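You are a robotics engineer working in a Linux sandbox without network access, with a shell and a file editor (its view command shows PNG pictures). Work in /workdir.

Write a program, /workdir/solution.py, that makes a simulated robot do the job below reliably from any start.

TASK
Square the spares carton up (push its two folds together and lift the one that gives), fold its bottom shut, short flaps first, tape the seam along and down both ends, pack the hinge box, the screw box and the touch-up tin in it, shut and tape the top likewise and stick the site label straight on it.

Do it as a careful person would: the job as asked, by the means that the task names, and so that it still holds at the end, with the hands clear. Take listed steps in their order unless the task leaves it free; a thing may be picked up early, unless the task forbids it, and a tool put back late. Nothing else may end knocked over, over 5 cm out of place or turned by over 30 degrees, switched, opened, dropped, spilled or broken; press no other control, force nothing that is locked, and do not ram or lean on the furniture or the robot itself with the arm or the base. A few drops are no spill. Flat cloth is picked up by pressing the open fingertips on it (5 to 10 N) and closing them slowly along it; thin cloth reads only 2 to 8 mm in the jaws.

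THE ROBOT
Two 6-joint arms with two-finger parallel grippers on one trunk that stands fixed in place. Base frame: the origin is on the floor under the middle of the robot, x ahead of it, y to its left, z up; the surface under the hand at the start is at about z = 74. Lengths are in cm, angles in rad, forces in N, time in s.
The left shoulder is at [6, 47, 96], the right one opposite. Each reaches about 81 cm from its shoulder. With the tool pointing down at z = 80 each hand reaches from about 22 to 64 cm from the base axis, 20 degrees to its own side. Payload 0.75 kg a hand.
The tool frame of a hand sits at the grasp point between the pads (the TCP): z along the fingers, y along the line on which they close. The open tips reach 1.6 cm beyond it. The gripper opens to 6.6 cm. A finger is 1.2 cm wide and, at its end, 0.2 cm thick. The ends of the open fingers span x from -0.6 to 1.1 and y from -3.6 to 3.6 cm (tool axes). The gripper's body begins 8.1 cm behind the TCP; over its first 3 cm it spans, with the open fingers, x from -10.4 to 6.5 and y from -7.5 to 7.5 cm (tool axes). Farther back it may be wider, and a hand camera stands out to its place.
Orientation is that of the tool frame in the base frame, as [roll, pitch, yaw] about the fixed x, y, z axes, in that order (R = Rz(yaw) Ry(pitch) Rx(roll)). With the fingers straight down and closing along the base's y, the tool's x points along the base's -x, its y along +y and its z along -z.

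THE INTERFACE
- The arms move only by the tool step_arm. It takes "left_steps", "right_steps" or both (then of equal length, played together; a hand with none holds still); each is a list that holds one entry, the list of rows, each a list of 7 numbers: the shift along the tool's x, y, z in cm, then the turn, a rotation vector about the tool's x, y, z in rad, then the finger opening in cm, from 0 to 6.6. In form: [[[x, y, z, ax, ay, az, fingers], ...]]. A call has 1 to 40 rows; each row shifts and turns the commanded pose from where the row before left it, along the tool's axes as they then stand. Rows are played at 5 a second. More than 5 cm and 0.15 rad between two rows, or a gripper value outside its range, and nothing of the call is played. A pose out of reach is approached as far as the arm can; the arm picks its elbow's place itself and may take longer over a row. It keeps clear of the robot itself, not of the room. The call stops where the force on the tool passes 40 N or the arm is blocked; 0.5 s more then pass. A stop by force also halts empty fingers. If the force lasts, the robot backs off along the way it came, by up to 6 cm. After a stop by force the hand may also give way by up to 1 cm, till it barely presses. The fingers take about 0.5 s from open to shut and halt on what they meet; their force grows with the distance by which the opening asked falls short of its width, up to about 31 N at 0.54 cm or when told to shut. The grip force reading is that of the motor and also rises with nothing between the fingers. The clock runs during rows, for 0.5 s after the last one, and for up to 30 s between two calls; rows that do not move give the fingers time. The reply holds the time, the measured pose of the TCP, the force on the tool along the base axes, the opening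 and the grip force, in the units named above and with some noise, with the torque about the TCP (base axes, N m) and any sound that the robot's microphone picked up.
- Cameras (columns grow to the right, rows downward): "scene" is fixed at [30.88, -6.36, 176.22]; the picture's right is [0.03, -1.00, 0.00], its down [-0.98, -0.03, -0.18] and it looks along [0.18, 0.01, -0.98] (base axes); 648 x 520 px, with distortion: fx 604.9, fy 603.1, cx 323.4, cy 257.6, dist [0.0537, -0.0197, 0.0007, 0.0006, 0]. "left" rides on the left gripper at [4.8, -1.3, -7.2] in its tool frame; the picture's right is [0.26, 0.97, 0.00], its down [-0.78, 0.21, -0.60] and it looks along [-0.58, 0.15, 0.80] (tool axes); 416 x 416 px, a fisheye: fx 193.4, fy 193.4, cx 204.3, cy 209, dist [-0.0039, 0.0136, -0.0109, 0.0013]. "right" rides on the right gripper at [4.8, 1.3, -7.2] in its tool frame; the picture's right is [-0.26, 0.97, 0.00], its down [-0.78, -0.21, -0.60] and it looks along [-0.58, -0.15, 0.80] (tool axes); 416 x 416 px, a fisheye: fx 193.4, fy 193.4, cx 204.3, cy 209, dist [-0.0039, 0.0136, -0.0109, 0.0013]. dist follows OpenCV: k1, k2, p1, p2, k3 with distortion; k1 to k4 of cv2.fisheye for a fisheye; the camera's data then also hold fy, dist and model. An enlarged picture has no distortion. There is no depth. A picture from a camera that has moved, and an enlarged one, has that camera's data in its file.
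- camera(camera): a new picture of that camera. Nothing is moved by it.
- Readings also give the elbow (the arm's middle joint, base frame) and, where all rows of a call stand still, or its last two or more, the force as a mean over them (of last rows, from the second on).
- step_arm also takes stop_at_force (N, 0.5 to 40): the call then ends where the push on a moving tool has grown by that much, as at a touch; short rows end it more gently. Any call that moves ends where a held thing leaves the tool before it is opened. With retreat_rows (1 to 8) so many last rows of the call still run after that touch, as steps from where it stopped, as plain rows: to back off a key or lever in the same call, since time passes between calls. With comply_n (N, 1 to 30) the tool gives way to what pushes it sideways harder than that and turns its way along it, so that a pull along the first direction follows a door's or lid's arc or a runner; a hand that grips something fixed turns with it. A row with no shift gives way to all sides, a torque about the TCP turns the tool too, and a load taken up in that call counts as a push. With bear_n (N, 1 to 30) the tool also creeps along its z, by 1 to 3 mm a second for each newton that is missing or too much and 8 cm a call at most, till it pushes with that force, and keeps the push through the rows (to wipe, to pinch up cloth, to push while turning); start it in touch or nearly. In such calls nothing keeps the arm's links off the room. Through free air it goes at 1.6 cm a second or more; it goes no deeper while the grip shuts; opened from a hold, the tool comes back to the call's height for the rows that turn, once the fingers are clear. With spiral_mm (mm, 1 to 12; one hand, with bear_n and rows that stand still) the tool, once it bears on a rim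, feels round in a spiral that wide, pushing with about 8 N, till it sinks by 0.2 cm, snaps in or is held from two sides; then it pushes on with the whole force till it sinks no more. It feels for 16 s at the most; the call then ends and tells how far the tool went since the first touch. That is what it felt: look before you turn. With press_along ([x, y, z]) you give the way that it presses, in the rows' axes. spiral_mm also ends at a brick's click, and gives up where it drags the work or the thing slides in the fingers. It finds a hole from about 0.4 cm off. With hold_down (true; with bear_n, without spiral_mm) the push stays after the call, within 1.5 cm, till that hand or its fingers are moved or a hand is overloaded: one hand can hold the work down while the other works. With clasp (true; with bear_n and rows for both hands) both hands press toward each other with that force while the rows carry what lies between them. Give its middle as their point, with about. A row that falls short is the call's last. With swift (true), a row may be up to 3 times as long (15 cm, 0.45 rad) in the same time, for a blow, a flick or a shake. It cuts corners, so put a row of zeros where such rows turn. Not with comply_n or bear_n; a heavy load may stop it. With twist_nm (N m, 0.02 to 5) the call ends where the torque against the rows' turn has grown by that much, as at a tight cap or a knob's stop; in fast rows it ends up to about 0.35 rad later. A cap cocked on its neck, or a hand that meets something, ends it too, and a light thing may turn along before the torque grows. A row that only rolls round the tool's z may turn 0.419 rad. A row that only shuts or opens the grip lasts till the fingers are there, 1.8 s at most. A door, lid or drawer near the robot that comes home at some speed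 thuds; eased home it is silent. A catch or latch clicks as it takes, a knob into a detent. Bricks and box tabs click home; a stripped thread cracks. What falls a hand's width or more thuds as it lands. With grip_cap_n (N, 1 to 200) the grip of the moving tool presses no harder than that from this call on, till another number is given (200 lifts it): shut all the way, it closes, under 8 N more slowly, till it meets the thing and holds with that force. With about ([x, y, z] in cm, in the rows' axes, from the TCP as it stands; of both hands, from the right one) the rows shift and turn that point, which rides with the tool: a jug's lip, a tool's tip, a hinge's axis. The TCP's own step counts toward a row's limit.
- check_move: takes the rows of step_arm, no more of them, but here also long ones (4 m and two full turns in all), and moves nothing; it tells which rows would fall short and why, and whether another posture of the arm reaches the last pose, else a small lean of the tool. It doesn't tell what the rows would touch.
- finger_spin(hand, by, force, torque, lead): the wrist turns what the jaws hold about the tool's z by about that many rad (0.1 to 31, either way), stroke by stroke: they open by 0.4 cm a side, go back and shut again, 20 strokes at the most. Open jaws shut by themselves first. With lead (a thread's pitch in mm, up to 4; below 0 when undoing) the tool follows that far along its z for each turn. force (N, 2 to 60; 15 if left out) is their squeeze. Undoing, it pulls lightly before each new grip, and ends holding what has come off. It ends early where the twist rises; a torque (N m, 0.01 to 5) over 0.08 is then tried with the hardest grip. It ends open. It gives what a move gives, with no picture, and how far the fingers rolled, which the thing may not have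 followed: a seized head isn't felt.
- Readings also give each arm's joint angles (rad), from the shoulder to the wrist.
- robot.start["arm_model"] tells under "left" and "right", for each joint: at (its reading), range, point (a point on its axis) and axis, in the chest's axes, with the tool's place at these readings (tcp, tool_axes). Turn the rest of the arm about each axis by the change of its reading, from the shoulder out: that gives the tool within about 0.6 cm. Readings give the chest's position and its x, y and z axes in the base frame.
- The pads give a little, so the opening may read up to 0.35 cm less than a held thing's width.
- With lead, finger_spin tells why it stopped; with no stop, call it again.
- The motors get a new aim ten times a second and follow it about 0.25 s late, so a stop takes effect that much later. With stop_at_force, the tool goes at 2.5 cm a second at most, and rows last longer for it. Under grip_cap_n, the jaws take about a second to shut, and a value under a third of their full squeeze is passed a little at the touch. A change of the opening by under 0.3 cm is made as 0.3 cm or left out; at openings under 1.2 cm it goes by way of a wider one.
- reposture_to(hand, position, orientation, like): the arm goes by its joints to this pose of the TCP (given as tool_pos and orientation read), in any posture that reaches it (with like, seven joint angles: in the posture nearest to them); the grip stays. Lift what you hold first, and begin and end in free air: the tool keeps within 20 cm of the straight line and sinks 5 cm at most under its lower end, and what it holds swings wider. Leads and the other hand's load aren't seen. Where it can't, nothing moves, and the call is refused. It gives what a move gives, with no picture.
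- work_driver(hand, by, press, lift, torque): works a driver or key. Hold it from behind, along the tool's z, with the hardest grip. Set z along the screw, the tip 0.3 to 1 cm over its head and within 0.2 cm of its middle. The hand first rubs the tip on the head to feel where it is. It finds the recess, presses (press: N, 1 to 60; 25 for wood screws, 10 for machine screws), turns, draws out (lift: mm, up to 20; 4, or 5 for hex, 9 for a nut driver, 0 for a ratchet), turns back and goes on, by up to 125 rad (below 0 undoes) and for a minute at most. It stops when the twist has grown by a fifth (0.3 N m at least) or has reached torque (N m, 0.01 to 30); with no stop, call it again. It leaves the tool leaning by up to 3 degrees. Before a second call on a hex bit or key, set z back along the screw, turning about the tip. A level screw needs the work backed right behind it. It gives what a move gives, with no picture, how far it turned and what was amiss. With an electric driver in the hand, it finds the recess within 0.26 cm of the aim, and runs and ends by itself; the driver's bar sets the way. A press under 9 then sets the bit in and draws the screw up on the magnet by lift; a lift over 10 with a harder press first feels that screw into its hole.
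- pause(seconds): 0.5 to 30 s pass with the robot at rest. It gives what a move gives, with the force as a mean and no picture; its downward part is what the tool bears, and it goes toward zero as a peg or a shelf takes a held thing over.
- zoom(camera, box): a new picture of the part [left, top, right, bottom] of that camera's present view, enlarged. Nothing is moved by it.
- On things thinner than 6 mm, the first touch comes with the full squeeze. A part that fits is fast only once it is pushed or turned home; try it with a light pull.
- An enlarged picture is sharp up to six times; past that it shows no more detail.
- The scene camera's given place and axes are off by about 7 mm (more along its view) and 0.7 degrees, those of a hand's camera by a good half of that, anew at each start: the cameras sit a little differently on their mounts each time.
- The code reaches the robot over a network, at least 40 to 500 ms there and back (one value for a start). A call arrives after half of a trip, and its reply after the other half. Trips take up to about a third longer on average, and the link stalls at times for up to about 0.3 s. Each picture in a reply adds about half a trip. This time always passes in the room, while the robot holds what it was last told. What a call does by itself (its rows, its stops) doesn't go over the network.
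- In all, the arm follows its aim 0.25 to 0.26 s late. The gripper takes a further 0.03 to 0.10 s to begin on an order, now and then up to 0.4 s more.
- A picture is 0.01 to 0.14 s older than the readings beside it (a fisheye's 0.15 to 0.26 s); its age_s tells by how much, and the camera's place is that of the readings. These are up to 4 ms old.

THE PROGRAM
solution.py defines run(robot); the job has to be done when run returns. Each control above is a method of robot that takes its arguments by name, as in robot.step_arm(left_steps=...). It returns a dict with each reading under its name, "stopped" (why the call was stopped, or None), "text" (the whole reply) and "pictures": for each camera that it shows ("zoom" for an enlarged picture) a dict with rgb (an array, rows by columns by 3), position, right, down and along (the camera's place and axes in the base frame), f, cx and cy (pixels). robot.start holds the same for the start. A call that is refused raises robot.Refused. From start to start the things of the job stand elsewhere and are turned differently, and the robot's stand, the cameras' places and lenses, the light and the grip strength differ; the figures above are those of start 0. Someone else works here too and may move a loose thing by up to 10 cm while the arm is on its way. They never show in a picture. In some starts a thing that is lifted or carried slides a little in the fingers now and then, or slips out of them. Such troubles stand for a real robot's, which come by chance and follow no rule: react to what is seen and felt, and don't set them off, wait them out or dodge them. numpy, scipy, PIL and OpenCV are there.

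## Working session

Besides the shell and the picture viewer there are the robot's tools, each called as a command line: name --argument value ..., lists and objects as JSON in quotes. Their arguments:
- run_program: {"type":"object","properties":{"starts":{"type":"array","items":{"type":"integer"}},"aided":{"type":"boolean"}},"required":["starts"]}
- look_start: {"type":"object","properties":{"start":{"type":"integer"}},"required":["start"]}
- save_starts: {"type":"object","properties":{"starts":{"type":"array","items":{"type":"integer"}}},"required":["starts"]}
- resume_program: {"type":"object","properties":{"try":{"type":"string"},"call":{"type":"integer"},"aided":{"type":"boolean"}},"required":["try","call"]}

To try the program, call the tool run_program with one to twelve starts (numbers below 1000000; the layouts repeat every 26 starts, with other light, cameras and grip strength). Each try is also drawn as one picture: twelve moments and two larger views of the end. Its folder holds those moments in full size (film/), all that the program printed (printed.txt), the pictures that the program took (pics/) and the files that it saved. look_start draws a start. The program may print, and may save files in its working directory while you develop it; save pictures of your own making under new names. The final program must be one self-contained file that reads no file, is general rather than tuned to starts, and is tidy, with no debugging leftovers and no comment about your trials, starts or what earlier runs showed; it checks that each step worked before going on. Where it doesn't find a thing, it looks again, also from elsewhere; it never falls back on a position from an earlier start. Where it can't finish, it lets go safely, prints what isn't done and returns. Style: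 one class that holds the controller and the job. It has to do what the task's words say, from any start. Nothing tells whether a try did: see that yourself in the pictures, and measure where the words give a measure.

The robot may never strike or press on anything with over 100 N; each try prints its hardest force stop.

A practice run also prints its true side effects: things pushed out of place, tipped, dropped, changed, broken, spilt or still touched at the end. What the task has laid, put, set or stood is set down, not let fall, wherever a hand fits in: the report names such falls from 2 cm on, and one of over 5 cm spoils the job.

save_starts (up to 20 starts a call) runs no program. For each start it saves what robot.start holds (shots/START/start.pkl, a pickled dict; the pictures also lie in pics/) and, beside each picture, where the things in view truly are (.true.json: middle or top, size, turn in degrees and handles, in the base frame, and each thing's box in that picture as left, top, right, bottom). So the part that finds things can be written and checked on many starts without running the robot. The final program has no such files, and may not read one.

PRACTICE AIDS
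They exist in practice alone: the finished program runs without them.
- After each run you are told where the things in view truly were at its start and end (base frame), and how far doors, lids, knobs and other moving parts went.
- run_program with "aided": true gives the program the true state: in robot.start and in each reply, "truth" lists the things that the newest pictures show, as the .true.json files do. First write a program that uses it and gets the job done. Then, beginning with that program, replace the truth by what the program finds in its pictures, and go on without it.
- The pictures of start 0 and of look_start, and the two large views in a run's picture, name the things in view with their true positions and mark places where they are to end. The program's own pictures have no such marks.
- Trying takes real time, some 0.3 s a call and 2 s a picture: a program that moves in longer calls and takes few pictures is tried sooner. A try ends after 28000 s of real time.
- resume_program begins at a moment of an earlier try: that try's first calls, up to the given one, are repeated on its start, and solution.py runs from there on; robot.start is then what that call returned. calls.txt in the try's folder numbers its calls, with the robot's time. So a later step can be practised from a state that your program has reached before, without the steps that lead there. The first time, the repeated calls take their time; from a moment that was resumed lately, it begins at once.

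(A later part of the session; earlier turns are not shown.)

```bash
cd /workdir/src && cat 25_scripts.py
```

```text
# ---------------------------------------------------------------- the moves
#
# A script is a list of steps. A step holds the arguments of Packer.move. With 'free' its hand finds its own way
# to the pose; 'passes' gives points that the work passes through, 'rests' those on which it comes to stand.
# 'settle' names hands that are then in free air, 'feel' those on the table, 'holding' those with card in their jaws;
# 'sound' is what must be heard, 'load' what the hand carries from this step on.

REMARKS = ('passes', 'rests', 'holding', 'sound', 'settle', 'feel', 'load')
BLADE = np.array([0, -3.3, 1.6])  # the end of a pad of the open hand
ROLLER = np.array([14.1, -5.2, 3.1])
GUN_BALLS = np.array([(3.65, 0.9, 2.9, 6), (10.5, -2.5, 2.9, 2.9), (14.1, -5.2, 1.5, 1.4), (14.1, -5.2, 4.7, 1.4), (-13.5, -1.75, 2.8, 1.9)])
LABEL_LOAD = dict(NO_LOAD, balls=np.array([(x, -0.27 * z, z, 1.8) for z in (5, 10) for x in (-2.5, 2.5, 2 + z / 2)]))
LABEL_START = np.array([4.1, -4.2, 0])  # over which point of the lid the label's near edge hangs at first
ROLLS = (72, -72, 62, -62, 50, -50)  # how far the gun may be rolled before it is lifted
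TWISTS = (0, 5, -5, 10, -10, 15, -15)  # and how far it may be turned on the table
DRAGS = [({'left': (left, 9.5, 0.9), 'right': (right, -17, 1.3)}, lean) for lean in (15, 28, 40) for right in (6, -2) for left in (-11, -6, 0)]
NEAR_GUN = ('plate', 'carton', 'leaflet')
DEEPEST = {'inverted': 135, 'upright': 127}  # how far the short flaps can be bent in
RESTING = {state: 0.56 * (angle - 9.5) for state, angle in DEEPEST.items()}  # and where they spring back to
TAILS = {'inverted': 4.3, 'upright': 3.6}  # how far down the ends the tape gun's roller goes
NEAR = {'inverted': 14, 'upright': 23}  # the gun's usual slope at the near end
PLACES = {'hinge box': (-6.7, -17), 'screw box': (6.7, 17), 'tin': (0, 0)}  # where along the seam each is packed, and the hand's roll there
DRIFT = {'inverted': np.array([0.3, -1, 3.5]), 'upright': np.zeros(3)}  # how the carton gives way while its long flaps are folded
PITCH = 26  # the lean at which the hand's cameras fit between the long flaps
FLAP_OF = {'left': 0, 'right': 1}  # the short flap next to each hand while the seam runs across


def both(make, *values):
    """The poses of both hands for each of the values."""
    return {hand: [make(hand, value) for value in values] for hand in HANDS}


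def unloaded(*hands):
    return {hand: np.zeros(3) for hand in hands}


def opened(width, hands=HANDS):
    return {hand: width for hand in hands}


def pinching(frame, along, out, lean, side=1):
    """The hand with a flap between its pads, leaning along the crease."""
    return frame @ pose([along, 0, out], axes(-Z * cos(lean) - X * sin(lean), side * X))


def nudging(rim, i, angle, along=0, lean=45, swing=0, out=6.3):
    """The hand with its fingertips on the outside of a flap; as that turns, they roll from one corner on to the other."""
    R = wall(rim, i)[:3, :3] @ Rz(swing) @ axes(Y * sin(lean) - Z * cos(lean), -Y)
    corner = 0.6 * np.clip((angle + lean - 90) / 20, -1, 1)
    return tip_at(app(flap(rim, i, angle), [along + corner * sin(swing), -0.2, out - corner * cos(swing)]), R, (corner, 0, 1.6))


def at_fold(spot, hand, across, up, lean, corner=-0.6):
    """The hand beside the lying carton, leaning away from it, with a corner of its fingertips at this place."""
    inward = -SIDE[hand] * Y
    return placed(spot) @ tip_at([-1.5, across, up], axes(inward * sin(lean) - Z * cos(lean), inward), (corner, 0, 1.6))


def leaning(hand, point, lean):
    """The hand with its fingertips on a point, leaning towards its shoulder."""
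    away = unit((point - shoulder(hand)) * [1, 1, 0])
    return tip_at(point, axes(away * sin(lean) - Z * cos(lean), -away), (0.6, 0, 1.6))


def flat_points(spot):
    return hull(lying([*spot[:3], 2]), 8.6, -18.8, 2)


def dragging(start, end, places, lean=15):
    """Presses on these places of the flat carton and draws it along; it takes both hands to turn it. Leaning, the left one reaches farther."""
    def point(hand, spot):
        return app(placed(spot), places[hand])

    def pressing(hand, spot, up=0):
        return leaning(hand, point(hand, spot) + up * Z, lean if hand == 'left' else 10)
    way = np.linspace(start, end, 4)
    pull = {hand: 3 * np.tanh((point(hand, end) - point(hand, start)) / 6) for hand in places}
    return [*({hand: pressing(hand, start, 5), 'jaws': {hand: 0}, 'free': True} for hand in places),
            dict({hand: [pressing(hand, start)] * 2 for hand in places}, push=dict.fromkeys(places, [0 * Z, -12 * Z]), speed=6),
            dict({hand: [pressing(hand, spot) for spot in way[1:]] for hand in places}, push={hand: pull[hand] - 12 * Z for hand in places}, speed=6,
                 passes=np.vstack([flat_points(spot) for spot in way[1:]]), rests=np.array([point(hand, spot) - 4 * X for hand in places for spot in way])),
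            dict({hand: [pressing(hand, end, up) for up in (0, 5)] for hand in places}, push=unloaded(*places))]


def blade(spot, across, up, lean=18):
    """The right hand with the end of one pad at this place by the lying carton's right fold; its other finger is over the carton."""
    return placed(spot) @ tip_at([-1.5, across, up], axes(Y * sin(lean) - Z * cos(lean), -X), BLADE)


def arc(spot, angle, radius=16.8):
    """That pad at the right fold, as the wall under it stands at this angle. On a steep wall it lies outside, and the other finger on top."""
    steep = ramp(angle, 45, 78)
    _, across, up = Rx(-angle) @ [0, steep * np.interp(angle, (78, 135), (0.35, 1.05)) - radius, -0.4 * steep]
    return blade(spot, across - 12, up + 0.4, np.interp(angle, (10, 45, 78), (18, 20, 8.7)))


def swinging(spot, angles, forces=(5,), brace=(0, 0), **more):
    """Swings the right fold through these angles, bearing along its wall with these forces; the left hand pushes against that and down."""
    R = Rz(spot[2])
    pushes = [R @ Rx(-angle) @ (0, force, 2.5) for angle, force in zip(angles, itertools.cycle(forces))]
    return dict(right=[arc(spot, angle) for angle in angles], push={'right': pushes, 'left': -R @ (0, *brace)}, speed=6) | more


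def squeezing(spot, height):
    """Feels for the table and pushes the flat carton's folds together, each at the height of its crease; that of the right one is given."""
    def hands(hand, up):
        return at_fold(spot, hand, 13.6, up, 20) if hand == 'left' else blade(spot, -30.7, up)
    across = Rz(spot[2])[:, 1]
    return [dict(left=hands('left', 6), jaws={'left': 4}, free=True), dict(right=hands('right', 6), jaws={'right': 6.6}, free=True),
            dict(both(hands, 1), speed=8, settle=HANDS),
            dict(both(hands, 0), push=dict.fromkeys(HANDS, -12 * Z), speed=3, wait=1, feel=HANDS),
            dict(right=blade(spot, -29.8, height + 0.9), push=unloaded('right'), speed=4),
            dict(right=blade(spot, -29.6, height + 0.2), speed=3, settle=['right']),
            dict(right=[blade(spot, -29.5, height), blade(spot, -28.5, height)], speed=2, steady=True, passes=flat_points(spot)),
            dict(push={'left': -12 * Z - 9 * across, 'right': 16 * across}, wait=1)]


def levering(spot):
    """Lifts the right fold while it is still pushed."""
    return [swinging(spot, (9, 16, 25, 35), (15, 12, 8, 5), (7, 12), speed=3)]


def lowering(spot):
    """Lays the lifted fold down again."""
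    return [swinging(spot, (24, 13, 4), brace=(3, 8)),
            dict(push=unloaded(*HANDS)),
            dict(left=[at_fold(spot, 'left', 14.5, up, 20) for up in (1, 7)], right=[blade(spot, -31, up) for up in (2, 7)])]


def propping(spot):
    """Takes hold of a carton that has sunk back halfway."""
    return [dict(left=at_fold(spot, 'left', 14.5, 6, 20), jaws={'left': 4}, free=True), dict(right=arc(spot, spot[3], 21), jaws={'right': 6.6}, free=True),
            dict(left=at_fold(spot, 'left', 13.4, 0, 20), right=arc(spot, spot[3], 18), speed=5, settle=['right']),
            swinging(spot, [spot[3] - 1.5], (9,), (6, 8), speed=3)]


def beside(spot, aside):
    return np.r_[app(placed(spot), -aside * Y)[:2], spot[2:]]


def raising(start, aside):
    """Swings the right fold up and far beyond square, as the card springs back; to have room for that, the carton is pushed aside meanwhile."""
    spot = beside(start, aside)
    return [swinging(start, [max(45, start[3])], brace=(5, 0), left=at_fold(start, 'left', 13.4, 0.1, 20)),
            swinging(spot, [56], brace=(7, 0), left=at_fold(spot, 'left', 13.1, 0, 40)),
            swinging(spot, (66, 78, 90), (5, 6, 10), (3, 8)),
            swinging(spot, [90], [10]),
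            dict(left=[at_fold(spot, 'left', 15, 1, 40), at_fold(spot, 'left', 30, 19, 30)]),
            swinging(spot, (100, 110, 120, 128, 136), (10, 8, 6, 5, 4), passes=hull(lying([*spot[:3], 135]), 8.6, -18.8, 135)),
            swinging(spot, (126, 115, 104, 92, 82), [3]),
            dict(right=[arc(spot, 80, 17.5), arc(spot, 74, 24)], push=unloaded('right'), speed=8)]


def shoving(start, end):
    """Pushes the lying carton across with the spread fingers of one hand."""
    hand = 'right' if end[1] > start[1] else 'left'

    def against(spot, away=0):
        return at_fold(spot, hand, -14.3 - away, 7.5, 50, 0.6) if hand == 'right' else at_fold(spot, hand, 11.7 + away, 3, 40, 0.6)
    return [{hand: against(start, 3), 'jaws': {hand: 6}, 'free': True}, {hand: [against(start), against(end), against(end, 3)], 'speed': 7}]


def standing_up(spot, turn, end):
    """Pinches the short bottom flaps of the lying carton and stands it on its top flaps; turn is where it turns (x, y, lift)."""
    def hands(hand, rim, angle, out=6, lean=38):
        return pinching(flap(rim, FLAP_OF[hand], angle, 93), 2.5 * SIDE[hand], out, -lean * SIDE[hand], SIDE[hand])

    def first(hand, away):
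        place = app(flap(lying(spot), FLAP_OF[hand], 0, spot[3]), [2.5 * SIDE[hand], 0, 6])
        return back(pose(place, hands(hand, square, 0)[:3, :3]), away) @ pose(R=Ry(2.5 * away))

    def turned(angle):
        x, y, yaw = np.array([turn[0], turn[1], end[2] - 90]) + max(0, 1 - angle / 45) * (middle - [turn[0], turn[1], end[2] - 90])
        height = TABLE + 2 + 13.7 * sin(angle) + 8.9 * cos(angle) + turn[2] * sin(angle)
        return pose([x, y, height], Rz(yaw) @ Ry(angle)) @ pose(-5.1 * X, np.column_stack([Y, -Z, -X]))

    middle = np.r_[app(lying(spot), -5.1 * Z)[:2], spot[2]]
    square, down = lying([*middle, 90]), placed(end, RIM['inverted'] + 0.1)
    way = [turned(angle) for angle in range(10, 91, 10)] + [shifted(down, 1.2 * Z)]
    return [dict(left=first('left', 6), jaws={'left': 3.5}, free=True), dict(right=first('right', 6), jaws={'right': 3.5}, free=True),
            dict(both(first, 0), speed=6),
            dict(jaws=opened(0), wait=3, grip_cap_n=200, holding=HANDS),
            dict(both(lambda hand, rim: hands(hand, rim, -10), turned(0)), speed=5),
            dict(both(lambda hand, rim: hands(hand, rim, -20), *way), speed=10, passes=np.vstack([hull(rim, 8.6, -18.8, 84) for rim in way])),
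            dict(both(lambda hand, angle: hands(hand, down, angle), -20, -5), speed=4, rests=footprint(end)),
            dict(jaws=opened(4), wait=3),
            dict(both(lambda hand, out: hands(hand, down, -5, out, 22), 11.5))]


def gripping(spot):
    """What the hands have to do to stand the carton up from this spot, wherever it is to be turned."""
    steps = standing_up(np.r_[spot[:3], 76], (37, spot[1] / 2, 0), (38, spot[1] / 2, 90))
    return [*steps[:5], {hand: steps[5][hand][:4] for hand in HANDS}]


def squaring(spot, aside):
    """All that is done to the carton where it lies, and a centimetre's play for the left hand, which works at full stretch."""
    aside = max(0, aside)
    return [dict(left=at_fold(spot, 'left', 12.6, -0.5, 20), free=True), *squeezing(spot, 1), *levering(spot),
            *raising(np.r_[spot, 35], aside), *shoving(beside(spot, aside + 0.01), spot), *gripping(spot)]


def creasing(state, spot):
    """Bends both short flaps in so far that they stay nearly shut; it takes the pads' grip to keep the tube from shearing."""
    def hands(hand, angle):
        side, pitch = SIDE[hand], np.interp(angle, (70, 115), (0, 19))
        R = wall(rim, FLAP_OF[hand], spot[3])[:3, :3] @ Rx(np.interp(angle, (0, 90), (12, 20)))
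        return tip_at(app(flap(rim, FLAP_OF[hand], angle, spot[3]), [-0.074 * side * pitch, -0.2, 6.8]),
                      R @ axes(-side * X * sin(pitch) - Z * cos(pitch), side * X), (0, 2 * side, 1.6))

    def bending(angles):
        return {hand: [flap(rim, FLAP_OF[hand], angle)[:3, 1] * np.interp(angle, (first, 20, 135), (0, 3, 8)) for angle in angles] for hand in HANDS}
    rim, first = placed(spot, RIM[state]), min(5, *np.r_[spot, 0, 0][4:6]) - 13
    down, up = np.linspace(first, DEEPEST[state], 11), np.linspace(DEEPEST[state] - 15, 50, 5)
    return [dict(left=back(hands('left', first), 6), jaws={'left': 4}, free=True), dict(right=back(hands('right', first), 6), jaws={'right': 4}, free=True),
            dict(both(hands, *down), push=bending(down), speed=10),
            dict(both(hands, *up), push=bending([70, 20, first]), speed=10),
            dict(both(lambda hand, away: back(hands(hand, 50), away), 7))]


def carrying(state, start, end, lift):
    """Moves the carton by its upright long flaps."""
    def hands(hand, spot, up=0.0, away=0):
        return back(pinching(flap(placed(spot, RIM[state] + up), 2 + (hand == 'left'), 0), 4, 6.5, 35 if hand == 'left' else 10), away)
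    way, bottom = np.linspace(start[:3], end[:3], 5), TABLE - RIM[state]
    return [dict(left=hands('left', start, 0, 6), jaws={'left': 4}, free=True), dict(right=hands('right', start, 0, 6), jaws={'right': 4}, free=True),
            dict(both(hands, start), speed=8),
            dict(jaws=opened(0), wait=3, grip_cap_n=200, holding=HANDS),
            dict(both(lambda hand, spot: hands(hand, spot, lift), *way), speed=10,
                 passes=np.vstack([hull(placed(spot, RIM[state]), 8.6, bottom) for spot in way[1:]])),
            dict(both(lambda hand, spot: hands(hand, spot, 0.1), end), speed=4, rests=footprint(end)),
            dict(jaws=opened(3.5), wait=3),
            dict(both(lambda hand, away: hands(hand, end, 0, away), 6))]


def tucking(rim, rest):
    """The right hand's spread fingers hold both short flaps down while the left hand folds the left long flap over them."""
    def pinch(angle):
        return pinching(flap(rim, 3, angle), 9.5, 6.3, 65)

    def wedge(up, across=-2, lean=12):
        return rim @ tip_at([0, across, up], axes(-Z * cos(lean) - Y * sin(lean), Y))
    flare = (8.95 - 8.6 * sin(rest)) / math.tan(math.radians(21))
    return [dict(left=back(pinch(0), 6), jaws={'left': 4}, free=True), dict(right=wedge(10, 0), jaws={'right': 3.5}, free=True),
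            dict(left=pinch(0), speed=8),
            dict(jaws={'left': 0}, wait=3, grip_cap_n=200, holding=['left']),
            dict(right=[wedge(4), wedge(8.6 * cos(rest) - 0.4 - flare)], speed=8),
            dict(jaws={'right': 6.6}, wait=4),
            dict(right=wedge(-flare - 1.2), speed=3),
            dict(left=[pinch(angle) for angle in (11, 22, 33)], push={'left': -5 * Z}, speed=5, holding=['left']),
            dict(jaws={'right': 3}, push={'left': -2.5 * Z}, wait=2),
            dict(right=[wedge(-1.5, 0.5, 4), wedge(11, 1.5)], speed=10),
            dict(right=nudging(rim, 2, -25, 1, out=8.4), jaws={'right': 0}, free=True),
            dict(left=[pinch(angle) for angle in (46, 59, 71)], push={'left': -2.5 * Z}, speed=6),
            dict(left=[pinch(angle) for angle in (55, 40)], push=unloaded('left'), speed=6),
            dict(jaws={'left': 3}, wait=3),
            dict(left=back(pinch(40), 6))]


def closing(rim, lean=45, swing=15):
    """Folds both long flaps down and leaves the left hand's spread fingers holding them; lean and swing are the right hand's."""
    def left(*angles):
        return [nudging(rim, 3, angle, swing=35) for angle in angles]

    def right(*angles):
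        return [nudging(rim, 2, angle, 1, lean, swing) for angle in angles]

    def backing(away):
        return shifted(nudging(rim, 2, 0, 1, lean, swing, -1.8), away * across)

    def straddle(angle):
        return tip_at(app(flap(rim, 3, angle), [5, -0.3, 6.3]) + 2.45 * across, rim[:3, :3] @ axes(-X - Z, -Z), (0.6, 0, 1.6))
    across = rim[:3, 1]
    return [dict(left=left(-5)[0], jaws={'left': 0}, free=True), dict(right=backing(3), jaws={'right': 0}, free=True),
            dict(left=left(15, 30, 45, 60, 75, 90), right=[backing(1), backing(0)], speed=6),
            dict(push={'left': -22 * Z}),
            dict(right=[backing(1.5), *right(-12, 3)], speed=8),
            dict(right=right(20, 35, 50, 65, 80, 90), speed=6,
                 push={'right': [-a * across - b * Z for a, b in ((6, 2), (6, 4), (5, 6), (3, 8), (1, 9), (0, 18))],
                       'left': [a * across - 22 * Z for a in (3, 3, 3, 2, 0, 0)]}),
            dict(left=left(75, 60, 35, 15), push=unloaded('left'), speed=8),
            dict(left=[shifted(left(15)[0], 4 * Z), shifted(straddle(30), 6 * Z), straddle(30)], jaws={'left': 4.6}),
            dict(left=[straddle(angle) for angle in (50, 65, 80, 90)], speed=6,
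                 push={'left': [a * across - b * Z for a, b in ((1, 1), (2, 4), (1, 8), (0, 12))]}),
            dict(right=back(right(90)[0], 8), push={'right': 0 * Z, 'left': -26 * Z})]


def taping(state, spot, grip, far, near, swing=0):
    """Rolls the gun up the far end, along the seam and down the near end; the left hand keeps the carton still.

    Far and near are its slopes at the two ends. It has to lie well back there, or the push would prise the jaws open.
    Swing brings the wrist nearer at the far end.
    """
    def roller(along, up, slope, tilt=0):
        R = Rz(np.interp(along, (-11, -5), (-swing, 0))) @ Rx(tilt) @ axes(Y, -X * cos(slope) - Z * sin(slope))
        return rim @ tip_at([along, 0, up], R, ROLLER) @ grip

    def lifted(*marks):
        return dict(right=[roller(*mark) for mark in marks], push=unloaded('right'), speed=6)

    def pressed(force, marks, sound='rip'):
        return [dict(right=roller(*mark), push={'right': rim[:3, :3] @ force}, speed=5, sound=sound) for mark in marks]

    def seam(first, last):
        return pressed(-8 * Z, [(min(cell + 0.8, 1.15 * cell + 1.6, 11.4), 1.3, 79 - cell) for cell in range(first, last + 1, 2)])

    def end(along, depth):
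        slope = max(min(near, 15), near - 3 * (TAILS[state] - depth))
        return along, -depth, slope, np.clip(1.3 * (slope - 15), 0, 16)
    rim = placed(spot, RIM[state])
    hold = nudging(rim, 3, 90, 3, 43, 25, 3.1)
    return [dict(right=roller(-16, -5, far - 12), free=True, load=gun_load(grip)),
            dict(lifted((-14.4, -TAILS[state] - 0.4, far - 3)), settle=['right']),
            *pressed(7 * X, [(-13.6, up, far) for up in (-TAILS[state] - 0.2, -2, -0.3)]),
            lifted((-13.9, -0.3, far - 2), (-14, 2.2, far - 14), (-12.4, 2.5, 105), (-11.2, 2.4, 90)),
            *seam(-11, -3),
            dict(push=unloaded('left')),
            dict(left=back(hold, 5), jaws={'left': 0}, free=True), dict(left=hold, speed=8),
            dict(push={'left': -19 * Z}),
            *seam(-1, 11),
            dict(lifted((11.7, 1.9, 67), (14.4, 2, 35), end(14.6, 1.1)), push={'right': 0 * Z, 'left': -24 * Z}),
            *pressed(-7 * X, [end(13.6, depth) for depth in (1.1, 2.7)]), *pressed(-7 * X, [end(13.6, TAILS[state])], ''),
            dict(lifted(end(13.9, TAILS[state]), (17, -2, 42), (21, 0, 55), (19, 4, 62)), sound='snap'),
            dict(push=unloaded('left')), dict(left=back(hold, 5))]


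def gun_grip(turn=0):
    """The hand on the gun's handle, close to the roll, in the gun's frame."""
    return pose(HANDLE, Rz(turn) @ Rx(180))


def tipped(spot, roll, up=0):
    """The gun rolled on to its edge and drawn within reach. Lifted flat, it would swing nose down between the pads."""
    way = (shoulder('right') - placed(spot)[:3, 3]) * [1, 1, 0]
    step = abs(sin(roll)) * (6.1 * Z + max(0, norm(way) - 44) * unit(way)) + up * Z
    return shifted(placed(spot) @ pose((HANDLE - Rx(roll) @ HANDLE) * Y, Rx(roll)), step)


def fetching(spot, turn, roll):
    """The right hand takes the gun, rolls it on to its edge and lifts it."""
    grip = gun_grip(turn)
    return [dict(right=tipped(spot, 0, 10) @ grip, jaws={'right': 5.5}, free=True), dict(right=tipped(spot, 0, 6) @ grip, speed=8, settle=['right']),
            dict(right=tipped(spot, 0) @ grip, speed=8, stop_at_force=18),
            dict(jaws={'right': 0}, wait=3, grip_cap_n=200),
            dict(right=[tipped(spot, share * roll) @ grip for share in (0.25, 0.5, 0.75, 1)] + [tipped(spot, roll, 8) @ grip], speed=8, load=gun_load(grip))]


def returning(spot, grip, roll):
    """Lays the gun down where it was."""
    up = max(0, HANDLE[2] - grip[2, 3])
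    return [dict(right=tipped(spot, roll, 8) @ grip, free=True),
            dict(right=[tipped(spot, share * roll, up + 0.3) @ grip for share in (1, 0.75, 0.5, 0.25, 0)], speed=8),
            dict(right=tipped(spot, 0, up) @ grip, load=NO_LOAD),
            dict(jaws={'right': 3.8}, wait=3),
            dict(right=tipped(spot, 0, 10) @ grip)]


def gun_load(grip):
    held = inv(grip)
    return {'balls': carried(held, GUN_BALLS), 'point': app(held, ROLLER), 'weight': 3.5, 'middle': app(held, [2, 0, 2.9]), 'dip': 0.4}


def taking(name, spot, hold, draw, tilt):
    """The left hand takes one of the goods with this hold and lifts it, after drawing it aside. Tilted, it reaches farther."""
    T = placed(spot, TABLE + abs(tilt) / 30) @ hold @ pose(tilt / 64 * Y, Rx(tilt))
    box = np.array(list(itertools.product(np.linspace(-0.5, 0.5, 5), (-0.5, 0.5), (0.5, 1)))) * GOODS[name]
    return [dict(left=shifted(T, 9 * Z), jaws={'left': 6.6}, free=True), dict(left=shifted(T, 4.5 * Z), speed=8, settle=['left']),
            dict(left=T, speed=8, stop_at_force=18),
            dict(jaws={'left': 0}, wait=6, grip_cap_n=15),
            dict(left=[shifted(T, draw + 0.6 * Z), shifted(T, draw + 8 * Z)], speed=10, passes=app(placed(spot), box) + draw + 2 * Z)]


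def goods_hold(along, turn, pitch):
    return pose(R=Rz(turn)) @ pose([along, 0, 2.4], axes(X * sin(pitch) - Z * cos(pitch), -X))


def goods_load(name, hold):
    length, width, height = GOODS[name]
    balls = np.array([(x, 0, height / 2, 0.58 * width) for x in np.linspace(width - length, length - width, 3) / 2])
    return dict(NO_LOAD, balls=carried(inv(hold), balls), weight=1.5)


def setting_down(way, width):
    """The left hand lowers what it holds through these poses, lets go and goes back the same way."""
    return [dict(left=way[0], free=True), dict(left=way[1:-1], speed=10), dict(left=way[-1], speed=4),
            dict(left=way[-1], jaws={'left': width + 1.1}, wait=3, load=NO_LOAD),
            dict(left=[back(way[-1], 3), *way[-3::-1]], speed=10)]


def parking(name, spot, hold):
    return setting_down([placed(spot, TABLE + up) @ hold for up in (8, 5, 2, 0.15)], GOODS[name][1])


def packing(name, spot, height=2.4):
    """Lowers one of the goods, held at this height over its bottom, between the upright flaps."""
    def hand(share, up):
        along, roll = np.multiply(PLACES[name], share)
        place = [along, np.interp(up, (2, 6, 12, 20), (-2.2, -2.5, -2.7, -1.6)), up + height * cos(roll) + GOODS[name][1] / 2 * abs(sin(roll))]
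        return placed(spot, TABLE + 1) @ pose(place, Ry(-roll) @ Rz(-90) @ axes(X * sin(PITCH) - Z * cos(PITCH), -X))
    return setting_down([hand(0, 20), hand(0.3, 12), hand(0.9, 6), hand(1, 2), hand(1, 0)], GOODS[name][1])


def drawing(start, end):
    """The right hand presses on the lid of the taped carton and draws it along."""
    def hand(spot, up):
        return placed(spot, RIM['upright']) @ tip_at([0, -1.5, up], axes(-Z * cos(12) - Y * sin(12), Y), (0.6, 0, 1.6))
    return [dict(right=hand(start, 4), jaws={'right': 6.6}, free=True),
            dict(right=[hand(start, 0)] * 2, push={'right': [0 * Z, -18 * Z]}, speed=6),
            dict(right=hand(end, 0), speed=5, passes=hull(placed(end), 10.4, 0), rests=footprint(end) - 2 * X),
            dict(right=[hand(end, up) for up in (0, 5)], push=unloaded('right'))]


def label_grip(turn=-15):
    """The left hand on the end of the label, turned by so much, in a frame at that end with x away from the label."""
    return pose(R=Rz(180) @ Ry(20 / cos(turn))) @ tip_at(1.6 * X, Rz(turn) @ axes(X, Y))


def peeling(spot, grip):
    """The left hand takes the label by the end that overhangs its feeder and draws it off."""
    def hand(away, up, short=0):
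        return back(placed(spot, LABEL_HEIGHT) @ pose([-6.05 - away, 0, 0.55 + up], Rz(180)) @ grip, short)
    return [dict(left=hand(0, 0, 7), jaws={'left': 2.6}, free=True), dict(left=hand(0, 0, 2), speed=5, settle=['left']), dict(left=hand(0, 0), speed=4),
            dict(jaws={'left': 0}, wait=3, grip_cap_n=200),
            dict(left=[hand(2, 0.3), hand(5, 0.8), hand(9, 2), hand(12, 5)], speed=6),
            dict(left=hand(12, 14), speed=8, load=LABEL_LOAD)]


def clasping(hand, pivot, roll, slope, away=0.0, twist=0):
    """The hand against a long wall of the shut carton, which is rolled about the line between the hands."""
    inward = SIDE[hand] * Y
    R = Ry(twist) @ axes(inward * cos(slope) - Z * sin(slope), Z)
    return pivot @ pose(R=Ry(roll)) @ tip_at(-inward * (8.9 + away + 0.6 * abs(sin(slope))), R)


def sliding(start, end):
    """Slides the shut, inverted carton between both hands; along its seam it follows them only while it turns."""
    def hands(hand, spot, away=0):
        pivot = placed(spot, RIM['inverted'] - 6) @ pose(4 * SIDE[hand] * X)
        return clasping(hand, pivot, *((np.clip(180 - spot[2], 0, 25), 55) if hand == 'left' else (0, 35)), away)
    way = np.linspace(start[:3], end[:3], 3)
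    way[1, 2] = min(way[1, 2], end[2] - 12)
    return [dict(left=hands('left', start, 3), jaws={'left': 5.5}, free=True), dict(right=hands('right', start, 3), jaws={'right': 5.5}, free=True),
            dict(both(hands, *way), speed=5, passes=hull(placed(end), 18.8, 0), rests=footprint(end)),
            dict(both(lambda hand, away: hands(hand, end, away), 3))]


def flipping(start, end):
    """Clasps the inverted carton by its long walls, at its centre of mass, and turns it over in the air.

    The hands are crossed, so that all four fingertips bear and the carton cannot swing between two of them.
    """
    def hands(hand, frame, roll=0, away=0):
        twist = -45 * SIDE[hand]
        return clasping(hand, frame, roll, 8 * cos(roll + twist), away, twist)
    pivot, high, rolls = placed(start, RIM['inverted'] - 6.5), placed(end, 94), range(0, 181, 15)
    swept = [hull(high @ pose(R=Ry(roll)) @ pose(6.5 * Z), 0, -18.8) for roll in rolls[::2]]
    return [dict(left=hands('left', pivot, 0, 2.5), jaws={'left': 5.5}, free=True), dict(right=hands('right', pivot, 0, 2.5), jaws={'right': 5.5}, free=True),
            dict(both(hands, pivot), speed=5),
            dict(push={hand: 11 * SIDE[hand] * pivot[:3, 1] for hand in HANDS}),
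            dict(both(hands, shifted(pivot, 3.3 * Z)), speed=8),
            dict(both(lambda hand, roll: hands(hand, high, roll), *rolls), speed=10, passes=np.vstack(swept)),
            dict(both(lambda hand, height: hands(hand, placed(end, height), 180), 84, 80.7), speed=6,
                 rests=footprint(end), passes=hull(placed(end), 19, 0)),
            dict(push=unloaded(*HANDS)),
            dict(both(lambda hand, away: hands(hand, placed(end, 82), 180, away), 3), speed=6)]


def on_label(rim, along, across, up=0.0):
    """The right hand with its fingertips on the label."""
    return rim @ tip_at([along, LABEL_START[1] + across, up], axes(-Z * cos(33) - Y * sin(33), Y), (0.6, 0, 1.6))


def dabbing(rim, places):
    """Presses on the label at each of these places and stays on the last; rubbing would drag the carton along."""
    marks = [(*place, *mark) for place in places for mark in ((1.2, 0), (0, 0), (0, 12), (0, 12), (0, 0), (1.2, 0))][:-2]
    return dict(right=[on_label(rim, *mark[:3]) for mark in marks], push={'right': [-mark[3] * Z for mark in marks]}, speed=7)


def labelling(rim, grip):
    """Lays the label on the lid, far end first, and lets go while the right hand holds it down."""
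    def lay(along, up):
        return rim @ pose(LABEL_START + [along, 0, up]) @ grip
    return [dict(left=lay(0, 11), free=True), dict(left=lay(0, 7.8), speed=6),
            dict(left=[lay(0, 5.5), lay(1, 3.5), lay(1.6, 1.2)], speed=4),
            dict(right=on_label(rim, -3.8, 0, 5), jaws={'right': 1.7}, free=True), dabbing(rim, [(-3.8, 0), (0, 0)]),
            dict(left=lay(1.6, 1.8), jaws={'left': 1.4}, wait=2, load=NO_LOAD),
            dict(left=lay(5, 1.8), speed=2), dict(left=[lay(7, 3), lay(9, 8)], speed=6),
            dict(right=[on_label(rim, 0, 0, up) for up in (0, 3)], push=unloaded('right'), speed=7)]


def smoothing(rim):
    """Presses the rest of the label down."""
    places = [(3.8, 0), (3.8, 2.5), (0, 2.5), (-3.8, 2.5), (-3.8, -2.5), (0, -2.5), (3.8, -2.5)]
    return [dict(right=on_label(rim, 0, 0, 3), jaws={'right': 1.7}, free=True), dabbing(rim, places),
            dict(right=[on_label(rim, *places[-1], up) for up in (0, 8)], push=unloaded('right'), speed=8)]
```

```bash
cd /workdir/src && cat 40_motion.py 45_planning.py
```

```text
class Packer:
    """Drives the two soft arms in true space, looks at the work and does the job."""

    def __init__(self, robot):
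        self.robot, self.now = robot, robot.start
        self.errors = {'left': np.zeros(18), 'right': np.zeros(18), 'scene': np.zeros(6), 'known': np.zeros(6)}
        self.q = {h: self.joints(h) for h in HANDS}
        self.sent = {h: pose(self.reading(h)[:3, 3], DOWN) for h in HANDS}
        self.jaw = {h: 6.6 for h in HANDS}
        self.trail = {h: np.zeros(6) for h in HANDS}
        self.push = {h: np.zeros(3) for h in HANDS}
        self.load = {h: NO_LOAD for h in HANDS}
        self.obstacles, self.planned = dict(STAND), {}
        self.grey, self.spots, self.stations = {}, {}, {}
        self.edges, self.zone, self.grip_on_gun, self.grip_on_label = None, np.zeros((0, 4)), None, None
        self.state, self.possible, self.in_hand, self.latest, self.heard = 'flat', (), None, [], []
        self.rest, self.random = dict.fromkeys(HANDS, REST), np.random.default_rng(0)

    # ------------------------------------------------------------ readings

    def call(self, name, **arguments):
        try:
            reply = getattr(self.robot, name)(**arguments)
        except self.robot.Refused as refusal:
            raise RuntimeError(f'{name} was refused: {refusal}')
        if 'left_tool_pos' in reply:
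            self.now = reply
        self.heard += re.findall(r'\w+', ' '.join(re.findall('heard: (.*)', reply['text'])))
        return reply

    def reading(self, hand):
        return pose(self.now[hand + '_tool_pos'], Rotation.from_euler('xyz', self.now[hand + '_orientation']).as_matrix())

    def motors(self, hand):
        rough = np.delete(self.now[hand + '_joint angles'], 2)
        return ik_near(hand, self.reading(hand), rough)[0] if abs(rough[4]) > 0.1 and rough[2] > 0.3 else rough

    def joints(self, hand):
        return self.motors(hand) + self.errors[hand][:6]

    def place(self, hand, q):
        return footing(hand, self.errors[hand]) @ fk(hand, q)

    def tool(self, hand):
        return self.place(hand, self.joints(hand))

    def aim(self, hand):
        return self.place(hand, self.q[hand])

    def width(self, hand):
        return self.now[hand + '_gripper_width']

    # ------------------------------------------------------------ moving

    def room(self, hand, q):
        """How far the nearest joint is from its stop."""
        motors = q - self.errors[hand][:6]
        return min((motors - LIMITS[:, 0]).min(), (LIMITS[:, 1] - motors).min())

    def posture(self, hand, T, flipped=False, near=None):
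        T = inv(footing(hand, self.errors[hand])) @ T
        q, spare = ik(hand, T, flipped) if near is None else ik_near(hand, T, near)
        if spare < 0.3 or self.room(hand, q) < 0.03:
            raise RuntimeError(f'the {hand} hand cannot reach {T[:3, 3].round()}')
        return q

    def rows(self, keys, pushes, speed):
        """For each hand, rows of joint angles and push that run through its key poses (straight) or key postures."""
        paths = {h: [np.r_[self.q[h], self.push[h]]] for h in keys}
        for i in range(max(map(len, keys.values()))):
            count, excess = 1, 2
            while excess > 1.001:
                parts, excess = {}, 0
                for h in keys:
                    goal, q, push = keys[h][min(i, len(keys[h]) - 1)], paths[h][-1][:6], paths[h][-1][6:]
                    qs = [q]
                    for t in np.arange(1, count + 1) / count:
                        qs.append(q + (goal - q) * t if goal.ndim == 1 else self.posture(h, blend(self.place(h, q), goal, t), near=qs[-1]))
                    final = fk(h, qs[-1])[:3, :3].T @ pushes[h][min(i, len(pushes[h]) - 1)] if h in pushes else push
                    parts[h] = np.hstack([qs, np.linspace(push, final, count + 1)])[1:]
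                    excess = max(excess, norm(final - push) / count / 2.5)
                    for a, b in zip(qs, qs[1:]):
                        step, turn = apart(fk(h, a), fk(h, b))
                        excess = max(excess, step / min(speed / 5, 3.8), turn / min(speed / 60, 0.115), np.abs(b - a).max() / 0.2)
                if count > 300:
                    raise RuntimeError('a path runs through a singular posture')
                count = max(count + 1, math.ceil(count * excess))
            for h in keys:
                paths[h] += list(parts[h])
        return paths

    def order(self, hand, row, change):
        """The pose to ask for so that the soft arm comes to rest at the row's joint angles with the row's push."""
        q, load = row[:6], self.load[hand]
        self.trail[hand] = np.clip(self.trail[hand] + change[:6] / 0.003, -1, 1)
        down = TRAIL_DOWN + np.eye(6)[1] * 0.028 * max(0.0, math.sin(q[1] + CRANK + 0.1))
        friction = self.trail[hand] * np.where(self.trail[hand] > 0, TRAIL_UP, down)
        bend = give(hand, q, row[6:], load['point']) + give(hand, q, load['weight'] * fk(hand, q)[2, :3], load['middle'])
        return fk(hand, q - self.errors[hand][:6] + bend + friction)

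    def move(self, left=None, right=None, speed=18.0, jaws=None, push=None, wait=0, steady=False, **options):
        """Moves through poses or postures; push gives the force that each hand is to exert at each of them.

        A steady move does not help the joints over their friction where they turn back, as that makes the hand hop.
        """
        keys = {h: [k] if isinstance(k, np.ndarray) else list(k) for h, k in zip(HANDS, (left, right)) if k is not None}
        pushes = {h: np.atleast_2d(force) for h, force in (push or {}).items()}
        for h in [*(jaws or {}), *pushes]:
            keys.setdefault(h, [self.q[h]])
        paths = {h: path + path[-1:] * wait for h, path in self.rows(keys, pushes, speed).items()}
        self.jaw.update(jaws or {})
        total = min(map(len, paths.values())) - 1
        for first in range(0, total, 40):
            last = min(total, first + 40)
            orders, steps = {h: [self.sent[h]] for h in paths}, {h + '_steps': [[]] for h in paths}
            for (h, path), i in itertools.product(paths.items(), range(first, last)):
                A, B = orders[h][-1], self.order(h, path[i + 1], (path[i + 1] - path[i]) * (not steady))
                step, turn = apart(A, B)
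                orders[h].append(blend(A, B, 1 / max(1, step / 4.95, turn / 0.149)))
                D = inv(A) @ orders[h][-1]
                steps[h + '_steps'][0].append(np.r_[D[:3, 3], rotvec(D[:3, :3]), self.jaw[h]].tolist())
            reply = self.call('step_arm', **steps, **options)
            if reply['stopped'] or 'out of reach' in reply['text']:
                self.catch_up(reply['text'], orders)
                raise RuntimeError('a move ended early: ' + (reply['stopped'] or 'out of reach'))
            for h, path in paths.items():
                self.sent[h], self.q[h], self.push[h] = orders[h][-1], path[last][:6], path[last][6:]

    def catch_up(self, text, orders):
        """Finds out where the commands stand after a call that ended early."""
        for h in HANDS:
            here = self.reading(h)
            if 'now the measured one' in text:
                self.sent[h] = here
            elif h in orders:
                way = [blend(A, B, t) for A, B in zip(orders[h], orders[h][1:]) for t in np.linspace(0, 1, 11)]
                self.sent[h] = min(way, key=lambda T: np.dot(apart(T, here), (1, 3)))
            else:
                continue
            self.q[h], self.push[h] = self.joints(h), np.zeros(3)

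    def grip(self, hands, width, **options):
        self.move(jaws={h: width for h in hands}, wait=3, **options)

    def relax(self, *hands):
        self.move(push={h: np.zeros(3) for h in hands})

    def settle(self, *hands):
        """In free air: takes what the hands are off their aim out of the moves that follow."""
        for h in hands:
            self.sent[h] = self.reading(h) @ inv(fk(h, self.q[h] - self.errors[h][:6])) @ self.sent[h]

    def reposture(self, hand, q):
        """Goes by the joints, as a wrist has to in order to flip over."""
        motors = q - self.errors[hand][:6]
        T = fk(hand, motors)
        reply = self.call('reposture_to', hand=hand, position=T[:3, 3].tolist(), like=np.insert(motors, 2, 0).tolist(),
                          orientation=Rotation.from_matrix(T[:3, :3]).as_euler('xyz').tolist())
        if reply['stopped']:
            self.catch_up(reply['text'], {hand: [self.reading(hand)] * 2})
            raise RuntimeError('a move ended early: ' + reply['stopped'])
        self.sent[hand], self.q[hand] = T, q

    # ------------------------------------------------------------ finding a free way

    def balls(self, hand, q, jaw=None, load=None):
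        T, elbow, wrist = links(hand, q)
        own = np.vstack([hand_balls(hand, self.jaw[hand] if jaw is None else jaw), (load or self.load[hand])['balls']])
        forearm = np.column_stack([np.linspace(wrist, elbow, 8), np.full(8, 3.6)])
        return carried(footing(hand, self.errors[hand]), np.vstack([carried(T, own), forearm]))

    def route(self, hand, goal, jaw, margin=2.5):
        """Postures up to the goal that keep clear of everything known, less so only near a tight start or end."""
        start, other = self.q[hand], self.balls(OTHER[hand], self.q[OTHER[hand]])
        low, high = LIMITS.T + self.errors[hand][:6] + [[0.1], [-0.1]]
        (low if goal[4] > 0 else high)[4] = math.copysign(0.25, goal[4])

        def body(q):
            return self.balls(hand, q, jaw)

        def distances(balls):
            return np.array([gap_between(balls, other)] + [gap(balls, o) for o in self.obstacles.values()])

        def dip(q):
            return abs(fk(hand, q)[2, 2])

        load, ends = self.load[hand], [(body(q), distances(body(q)) - 0.25) for q in (start, goal)]
        steepest, weakest = max(load['dip'], dip(start) + 0.04, dip(goal) + 0.04), min(0, strength(hand, start, load['weight']))

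        def free(q):
            balls = body(q)
            need = np.min([slack + 0.2 * norm((balls - end)[:, :3]).max() for end, slack in ends], axis=0)
            return np.all(distances(balls) >= np.minimum(need, margin)) and strength(hand, q, load['weight']) > weakest and dip(q) <= steepest

        def clear(a, b):
            count = math.ceil((norm((body(a) - body(b))[:, :3]).max() + 5 * np.abs(a - b).max()) / 1.5) + 1
            return all(free(a + (b - a) * i / count) for i in sorted(range(1, count + 1), key=lambda i: i * 0.618 % 1))

        def tree(q):
            T = fk(hand, q)
            ways = [[q]]
            for step in (-4 * T[:3, 2], -8 * T[:3, 2], 6 * Z, 12 * Z, 22 * Z, 8 * Z - 5 * T[:3, 2],
                         8 * unit(shoulder(hand) - T[:3, 3]) - 8 * T[:3, 2]):
                out, spare = ik_near(hand, shifted(T, step), q)
                if spare > 1 and np.all(out > low) and np.all(out < high) and clear(q, out):
                    ways.append([q, out])
            return ways

        def shortcut(way):
            if len(way) == 1:
                return []
            i = next(i for i in range(len(way) - 1, 0, -1) if i == 1 or clear(way[0], way[i]))
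            return [way[i]] + shortcut(way[i:])

        if clear(start, goal):
            return [goal]
        trees, random = (tree(start), tree(goal)), self.random
        for a, b in sorted(itertools.product(*trees), key=lambda pair: np.abs(pair[0][-1] - pair[1][-1]) @ SWEEP):
            if clear(a[-1], b[-1]):
                return shortcut(a + b[::-1])
        for i in range(1500):
            aim = np.clip(start + random.random() * (goal - start) + random.normal(0, 0.25 + i / 1500, 6), low, high)
            way = min(trees[i % 2], key=lambda w: np.abs(w[-1] - aim) @ SWEEP)
            new = way[-1] + (aim - way[-1]) * min(1, 25 / (np.abs(way[-1] - aim) @ SWEEP))
            if clear(way[-1], new):
                trees[i % 2].append(way + [new])
                for rest in sorted(trees[1 - i % 2], key=lambda w: np.abs(w[-1] - new) @ SWEEP)[:2]:
                    if clear(new, rest[-1]):
                        return shortcut((way + [new] + rest[::-1])[::-1 if i % 2 else 1])
        raise RuntimeError(f'no free way for the {hand} hand')

    def travel(self, hand, goal, jaw=None, **options):
        """Goes through free air to a pose or posture, round all that is known."""
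        goal = goal if goal.ndim == 1 else self.posture(hand, goal)
        jaw = self.jaw[hand] if jaw is None else jaw
        if goal[4] * self.q[hand][4] < 0:
            roll, bend = (goal + self.q[hand])[[3, 5]] / 2, 0.3 * np.sign(goal[4])
            self.travel(hand, np.array([0.35, -0.6, 2.1, roll[0], -bend, roll[1]]), jaw)
            self.reposture(hand, np.array([0.35, -0.6, 2.1, roll[0], bend, roll[1]]))
        self.move(**{hand: self.route(hand, goal, max(jaw, self.jaw[hand]))}, jaws={hand: jaw}, wait=1, **options)
        self.settle(hand)


    # ------------------------------------------------------------ planning

    def trace(self, script):
        """Follows a script on paper: the postures for its free steps, what each pose has to spare (cm) and the balls that it sweeps."""
        postures, spares, swept = {}, [], []
        for hand in HANDS:
            runs, jaw, load = [], self.jaw[hand], self.load[hand]
            for number, step in enumerate(script):
                jaw, poses = step.get('jaws', {}).get(hand, jaw), step.get(hand, [])
                for T in [poses] if isinstance(poses, np.ndarray) else poses:
                    load = step.get('load', load)
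                    if step.get('free') or not runs:
                        runs.append((number, []))
                    runs[-1][1].append((inv(footing(hand, self.errors[hand])) @ T, jaw, load))
            for number, run in runs:
                qs, spare = self.chain(hand, [T for T, _, _ in run], 0)
                if min(spare) < 1:
                    qs, spare = max((qs, spare), self.chain(hand, [T for T, _, _ in run], 1), key=lambda option: np.minimum(option[1], 1).sum())
                postures[number] = qs[0]
                for room, q, (_, jaw, load) in zip(spare, qs, run):
                    swept.append(self.balls(hand, q, jaw, load))
                    spares.append(min(room, strength(hand, q, load['weight']), gap(swept[-1][:HAND_BALLS], STAND['plate']) + 0.9))
        for points in (step['passes'] for step in script if 'passes' in step):
            swept.append(np.column_stack([points, np.zeros(len(points))]))
        return postures, spares, swept

    def chain(self, hand, poses, flipped):
        qs, spare = [ik(hand, poses[0], flipped)[0]], []
        for T in poses:
            q, reach = ik_near(hand, T, qs[-1])
            qs.append(q)
            bend = (q[4] - np.array([0, self.errors[hand][4]])) * (-1 if flipped else 1)
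            wrist = min(np.interp(bend.min(), (-2, 0.07, 0.14, 0.27, 2), (-40, 0.6, 1.3, 2, 40)), 2.5 * (math.pi - abs(q[3] - qs[-2][3])))
            spare.append(min(reach + 0.3, 25 * self.room(hand, q), wrist))
        return qs[1:], spare

    def margins(self, script, names):
        """All that a script has to spare: in reach, which weighs most, from these obstacles and on the table's top."""
        _, spares, swept = self.trace(script)
        starts, balls = np.cumsum([0] + [len(b) for b in swept[:-1]]), np.vstack(swept)
        clear = np.min([gaps(balls, obstacle) for name, obstacle in (self.obstacles | self.planned).items() if name in names], axis=0)
        support = [step['rests'][:, 0].min() - self.edges[0] + 3.5 for step in script if 'rests' in step]
        return np.r_[np.minimum(spares, 4 * np.array(spares) - 4.4), np.minimum.reduceat(clear, starts), support]

    def arrange(self, script, usual):
        """The values (x, y, yaw, ...) near the usual ones that leave the script most room."""
        def values(x):
            return np.array(usual) + (x - 10) * np.array([2, 2, 4, 2, 2, 2])[:len(x)]

        def shortfalls(x):
            return np.r_[np.maximum(0, 2 - self.margins(script(values(x)), FIXED)) ** 1.5, 0.1 * (x - 10)]
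        results = []
        for first in ((0, 0), (-2, -2), (0, -3), (-1, 2), (0, 4)):
            results.append(least_squares(shortfalls, 10 + np.pad(first, (0, len(usual) - 2)), diff_step=0.003, x_scale=0.1,
                                         xtol=0.003, ftol=0.02, max_nfev=12))
            if results[-1].fun.max() < 2.5:
                break
        return values(min(results, key=lambda result: result.cost).x)

    def choose(self, script, options, names):
        """The first of the options that leaves the script room enough, else the one that leaves most; and that room."""
        best = (math.inf,)
        for option in options:
            margins = self.margins(script(*option), names)
            if margins.min() > 0.8:
                return option, margins.min()
            best = min(best, ((np.maximum(0, 1.5 - margins) ** 6).sum(), option, margins.min()), key=lambda entry: entry[0])
        return best[1:]

    def best(self, script, options, names=('plate', 'label', 'leaflet')):
        return script(*self.choose(script, options, names)[0])

    def play(self, script, first=0, last=None):
        """Carries out a script, or this part of it."""
        postures, spares, _ = self.trace(script)
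        if min(spares, default=1) < 0.6:
            raise RuntimeError('the work is out of reach')
        shifts, self.heard = dict.fromkeys(HANDS, 0 * Z), []
        for number, step in list(enumerate(script))[first:last]:
            hand = 'left' if 'left' in step else 'right'
            self.load[hand] = step.get('load', self.load[hand])
            if step.get('free'):
                jaw = step.get('jaws', self.jaw)[hand]
                if jaw != self.jaw[hand] or np.abs(postures[number] - self.q[hand]) @ SWEEP > 5:
                    self.travel(hand, postures[number], jaw)
            else:
                self.move(**{key: [shifted(T, shifts[key]) for T in np.reshape(value, (-1, 4, 4))] if key in HANDS else value
                             for key, value in step.items() if key not in REMARKS})
            self.settle(*step.get('settle', ()))
            for hand in step.get('feel', ()):
                shifts[hand] = (self.tool(hand) - self.aim(hand))[2, 3] * Z
                if shifts[hand][2] > 0.4:
                    raise RuntimeError(f'the {hand} hand did not come down to the table')
            if any(not 0.05 < self.width(hand) < 0.9 for hand in step.get('holding', ())):
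                raise RuntimeError('a flap is not in the jaws')
            if step.get('sound') == 'rip':
                shifts['right'] = self.coax(script[number - 1], step, shifts['right'])
            elif step.get('sound') and step['sound'] not in self.heard:
                raise RuntimeError('the tape did not ' + step['sound'])

    def lag(self, force):
        """How far the gun's roller is off its place along the carton, as this push prises the jaws open."""
        R = self.tool('right')[:3, :3]
        way = np.cross(R[:, 0], R @ self.load['right']['point']) * max(0, self.width('right') - 2.2) / 2.05
        return -np.sign(way @ force) * (way - (way @ unit(force)) * unit(force))

    def coax(self, before, step, shift):
        """Till the tape is heard to take, rolls over the last stretch again, harder and farther to each side; gives the shift to go on with."""
        T, force = step['right'], step['push']['right']
        start, across = before['right'] if 'sound' in before else T, (T @ inv(self.grip_on_gun))[:3, 2]
        first = aside = shift @ across
        for gain, more in ((1.2, 0), (1.25, 0), (1.25, 1.1), (1.25, -1.1), (1.5, 0), (1.5, 1.5), (1.5, -1.5)):
            if 'rip' in self.heard:
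                break
            gain, aside = gain if self.width('right') < 2.3 else 1, first + more
            old, shift = shift, aside * across - self.lag(force)
            way = [shifted(T, old), shifted(start, aside * across - 0.5 * unit(force)), shifted(start, shift), shifted(blend(start, T, 1.2), shift)]
            self.move(right=way, push={'right': np.outer((0, 0, gain, gain), force)}, speed=5)
        if 'rip' not in self.heard:
            raise RuntimeError('the tape does not take')
        self.heard = []
        return aside * across - self.lag(force)
```

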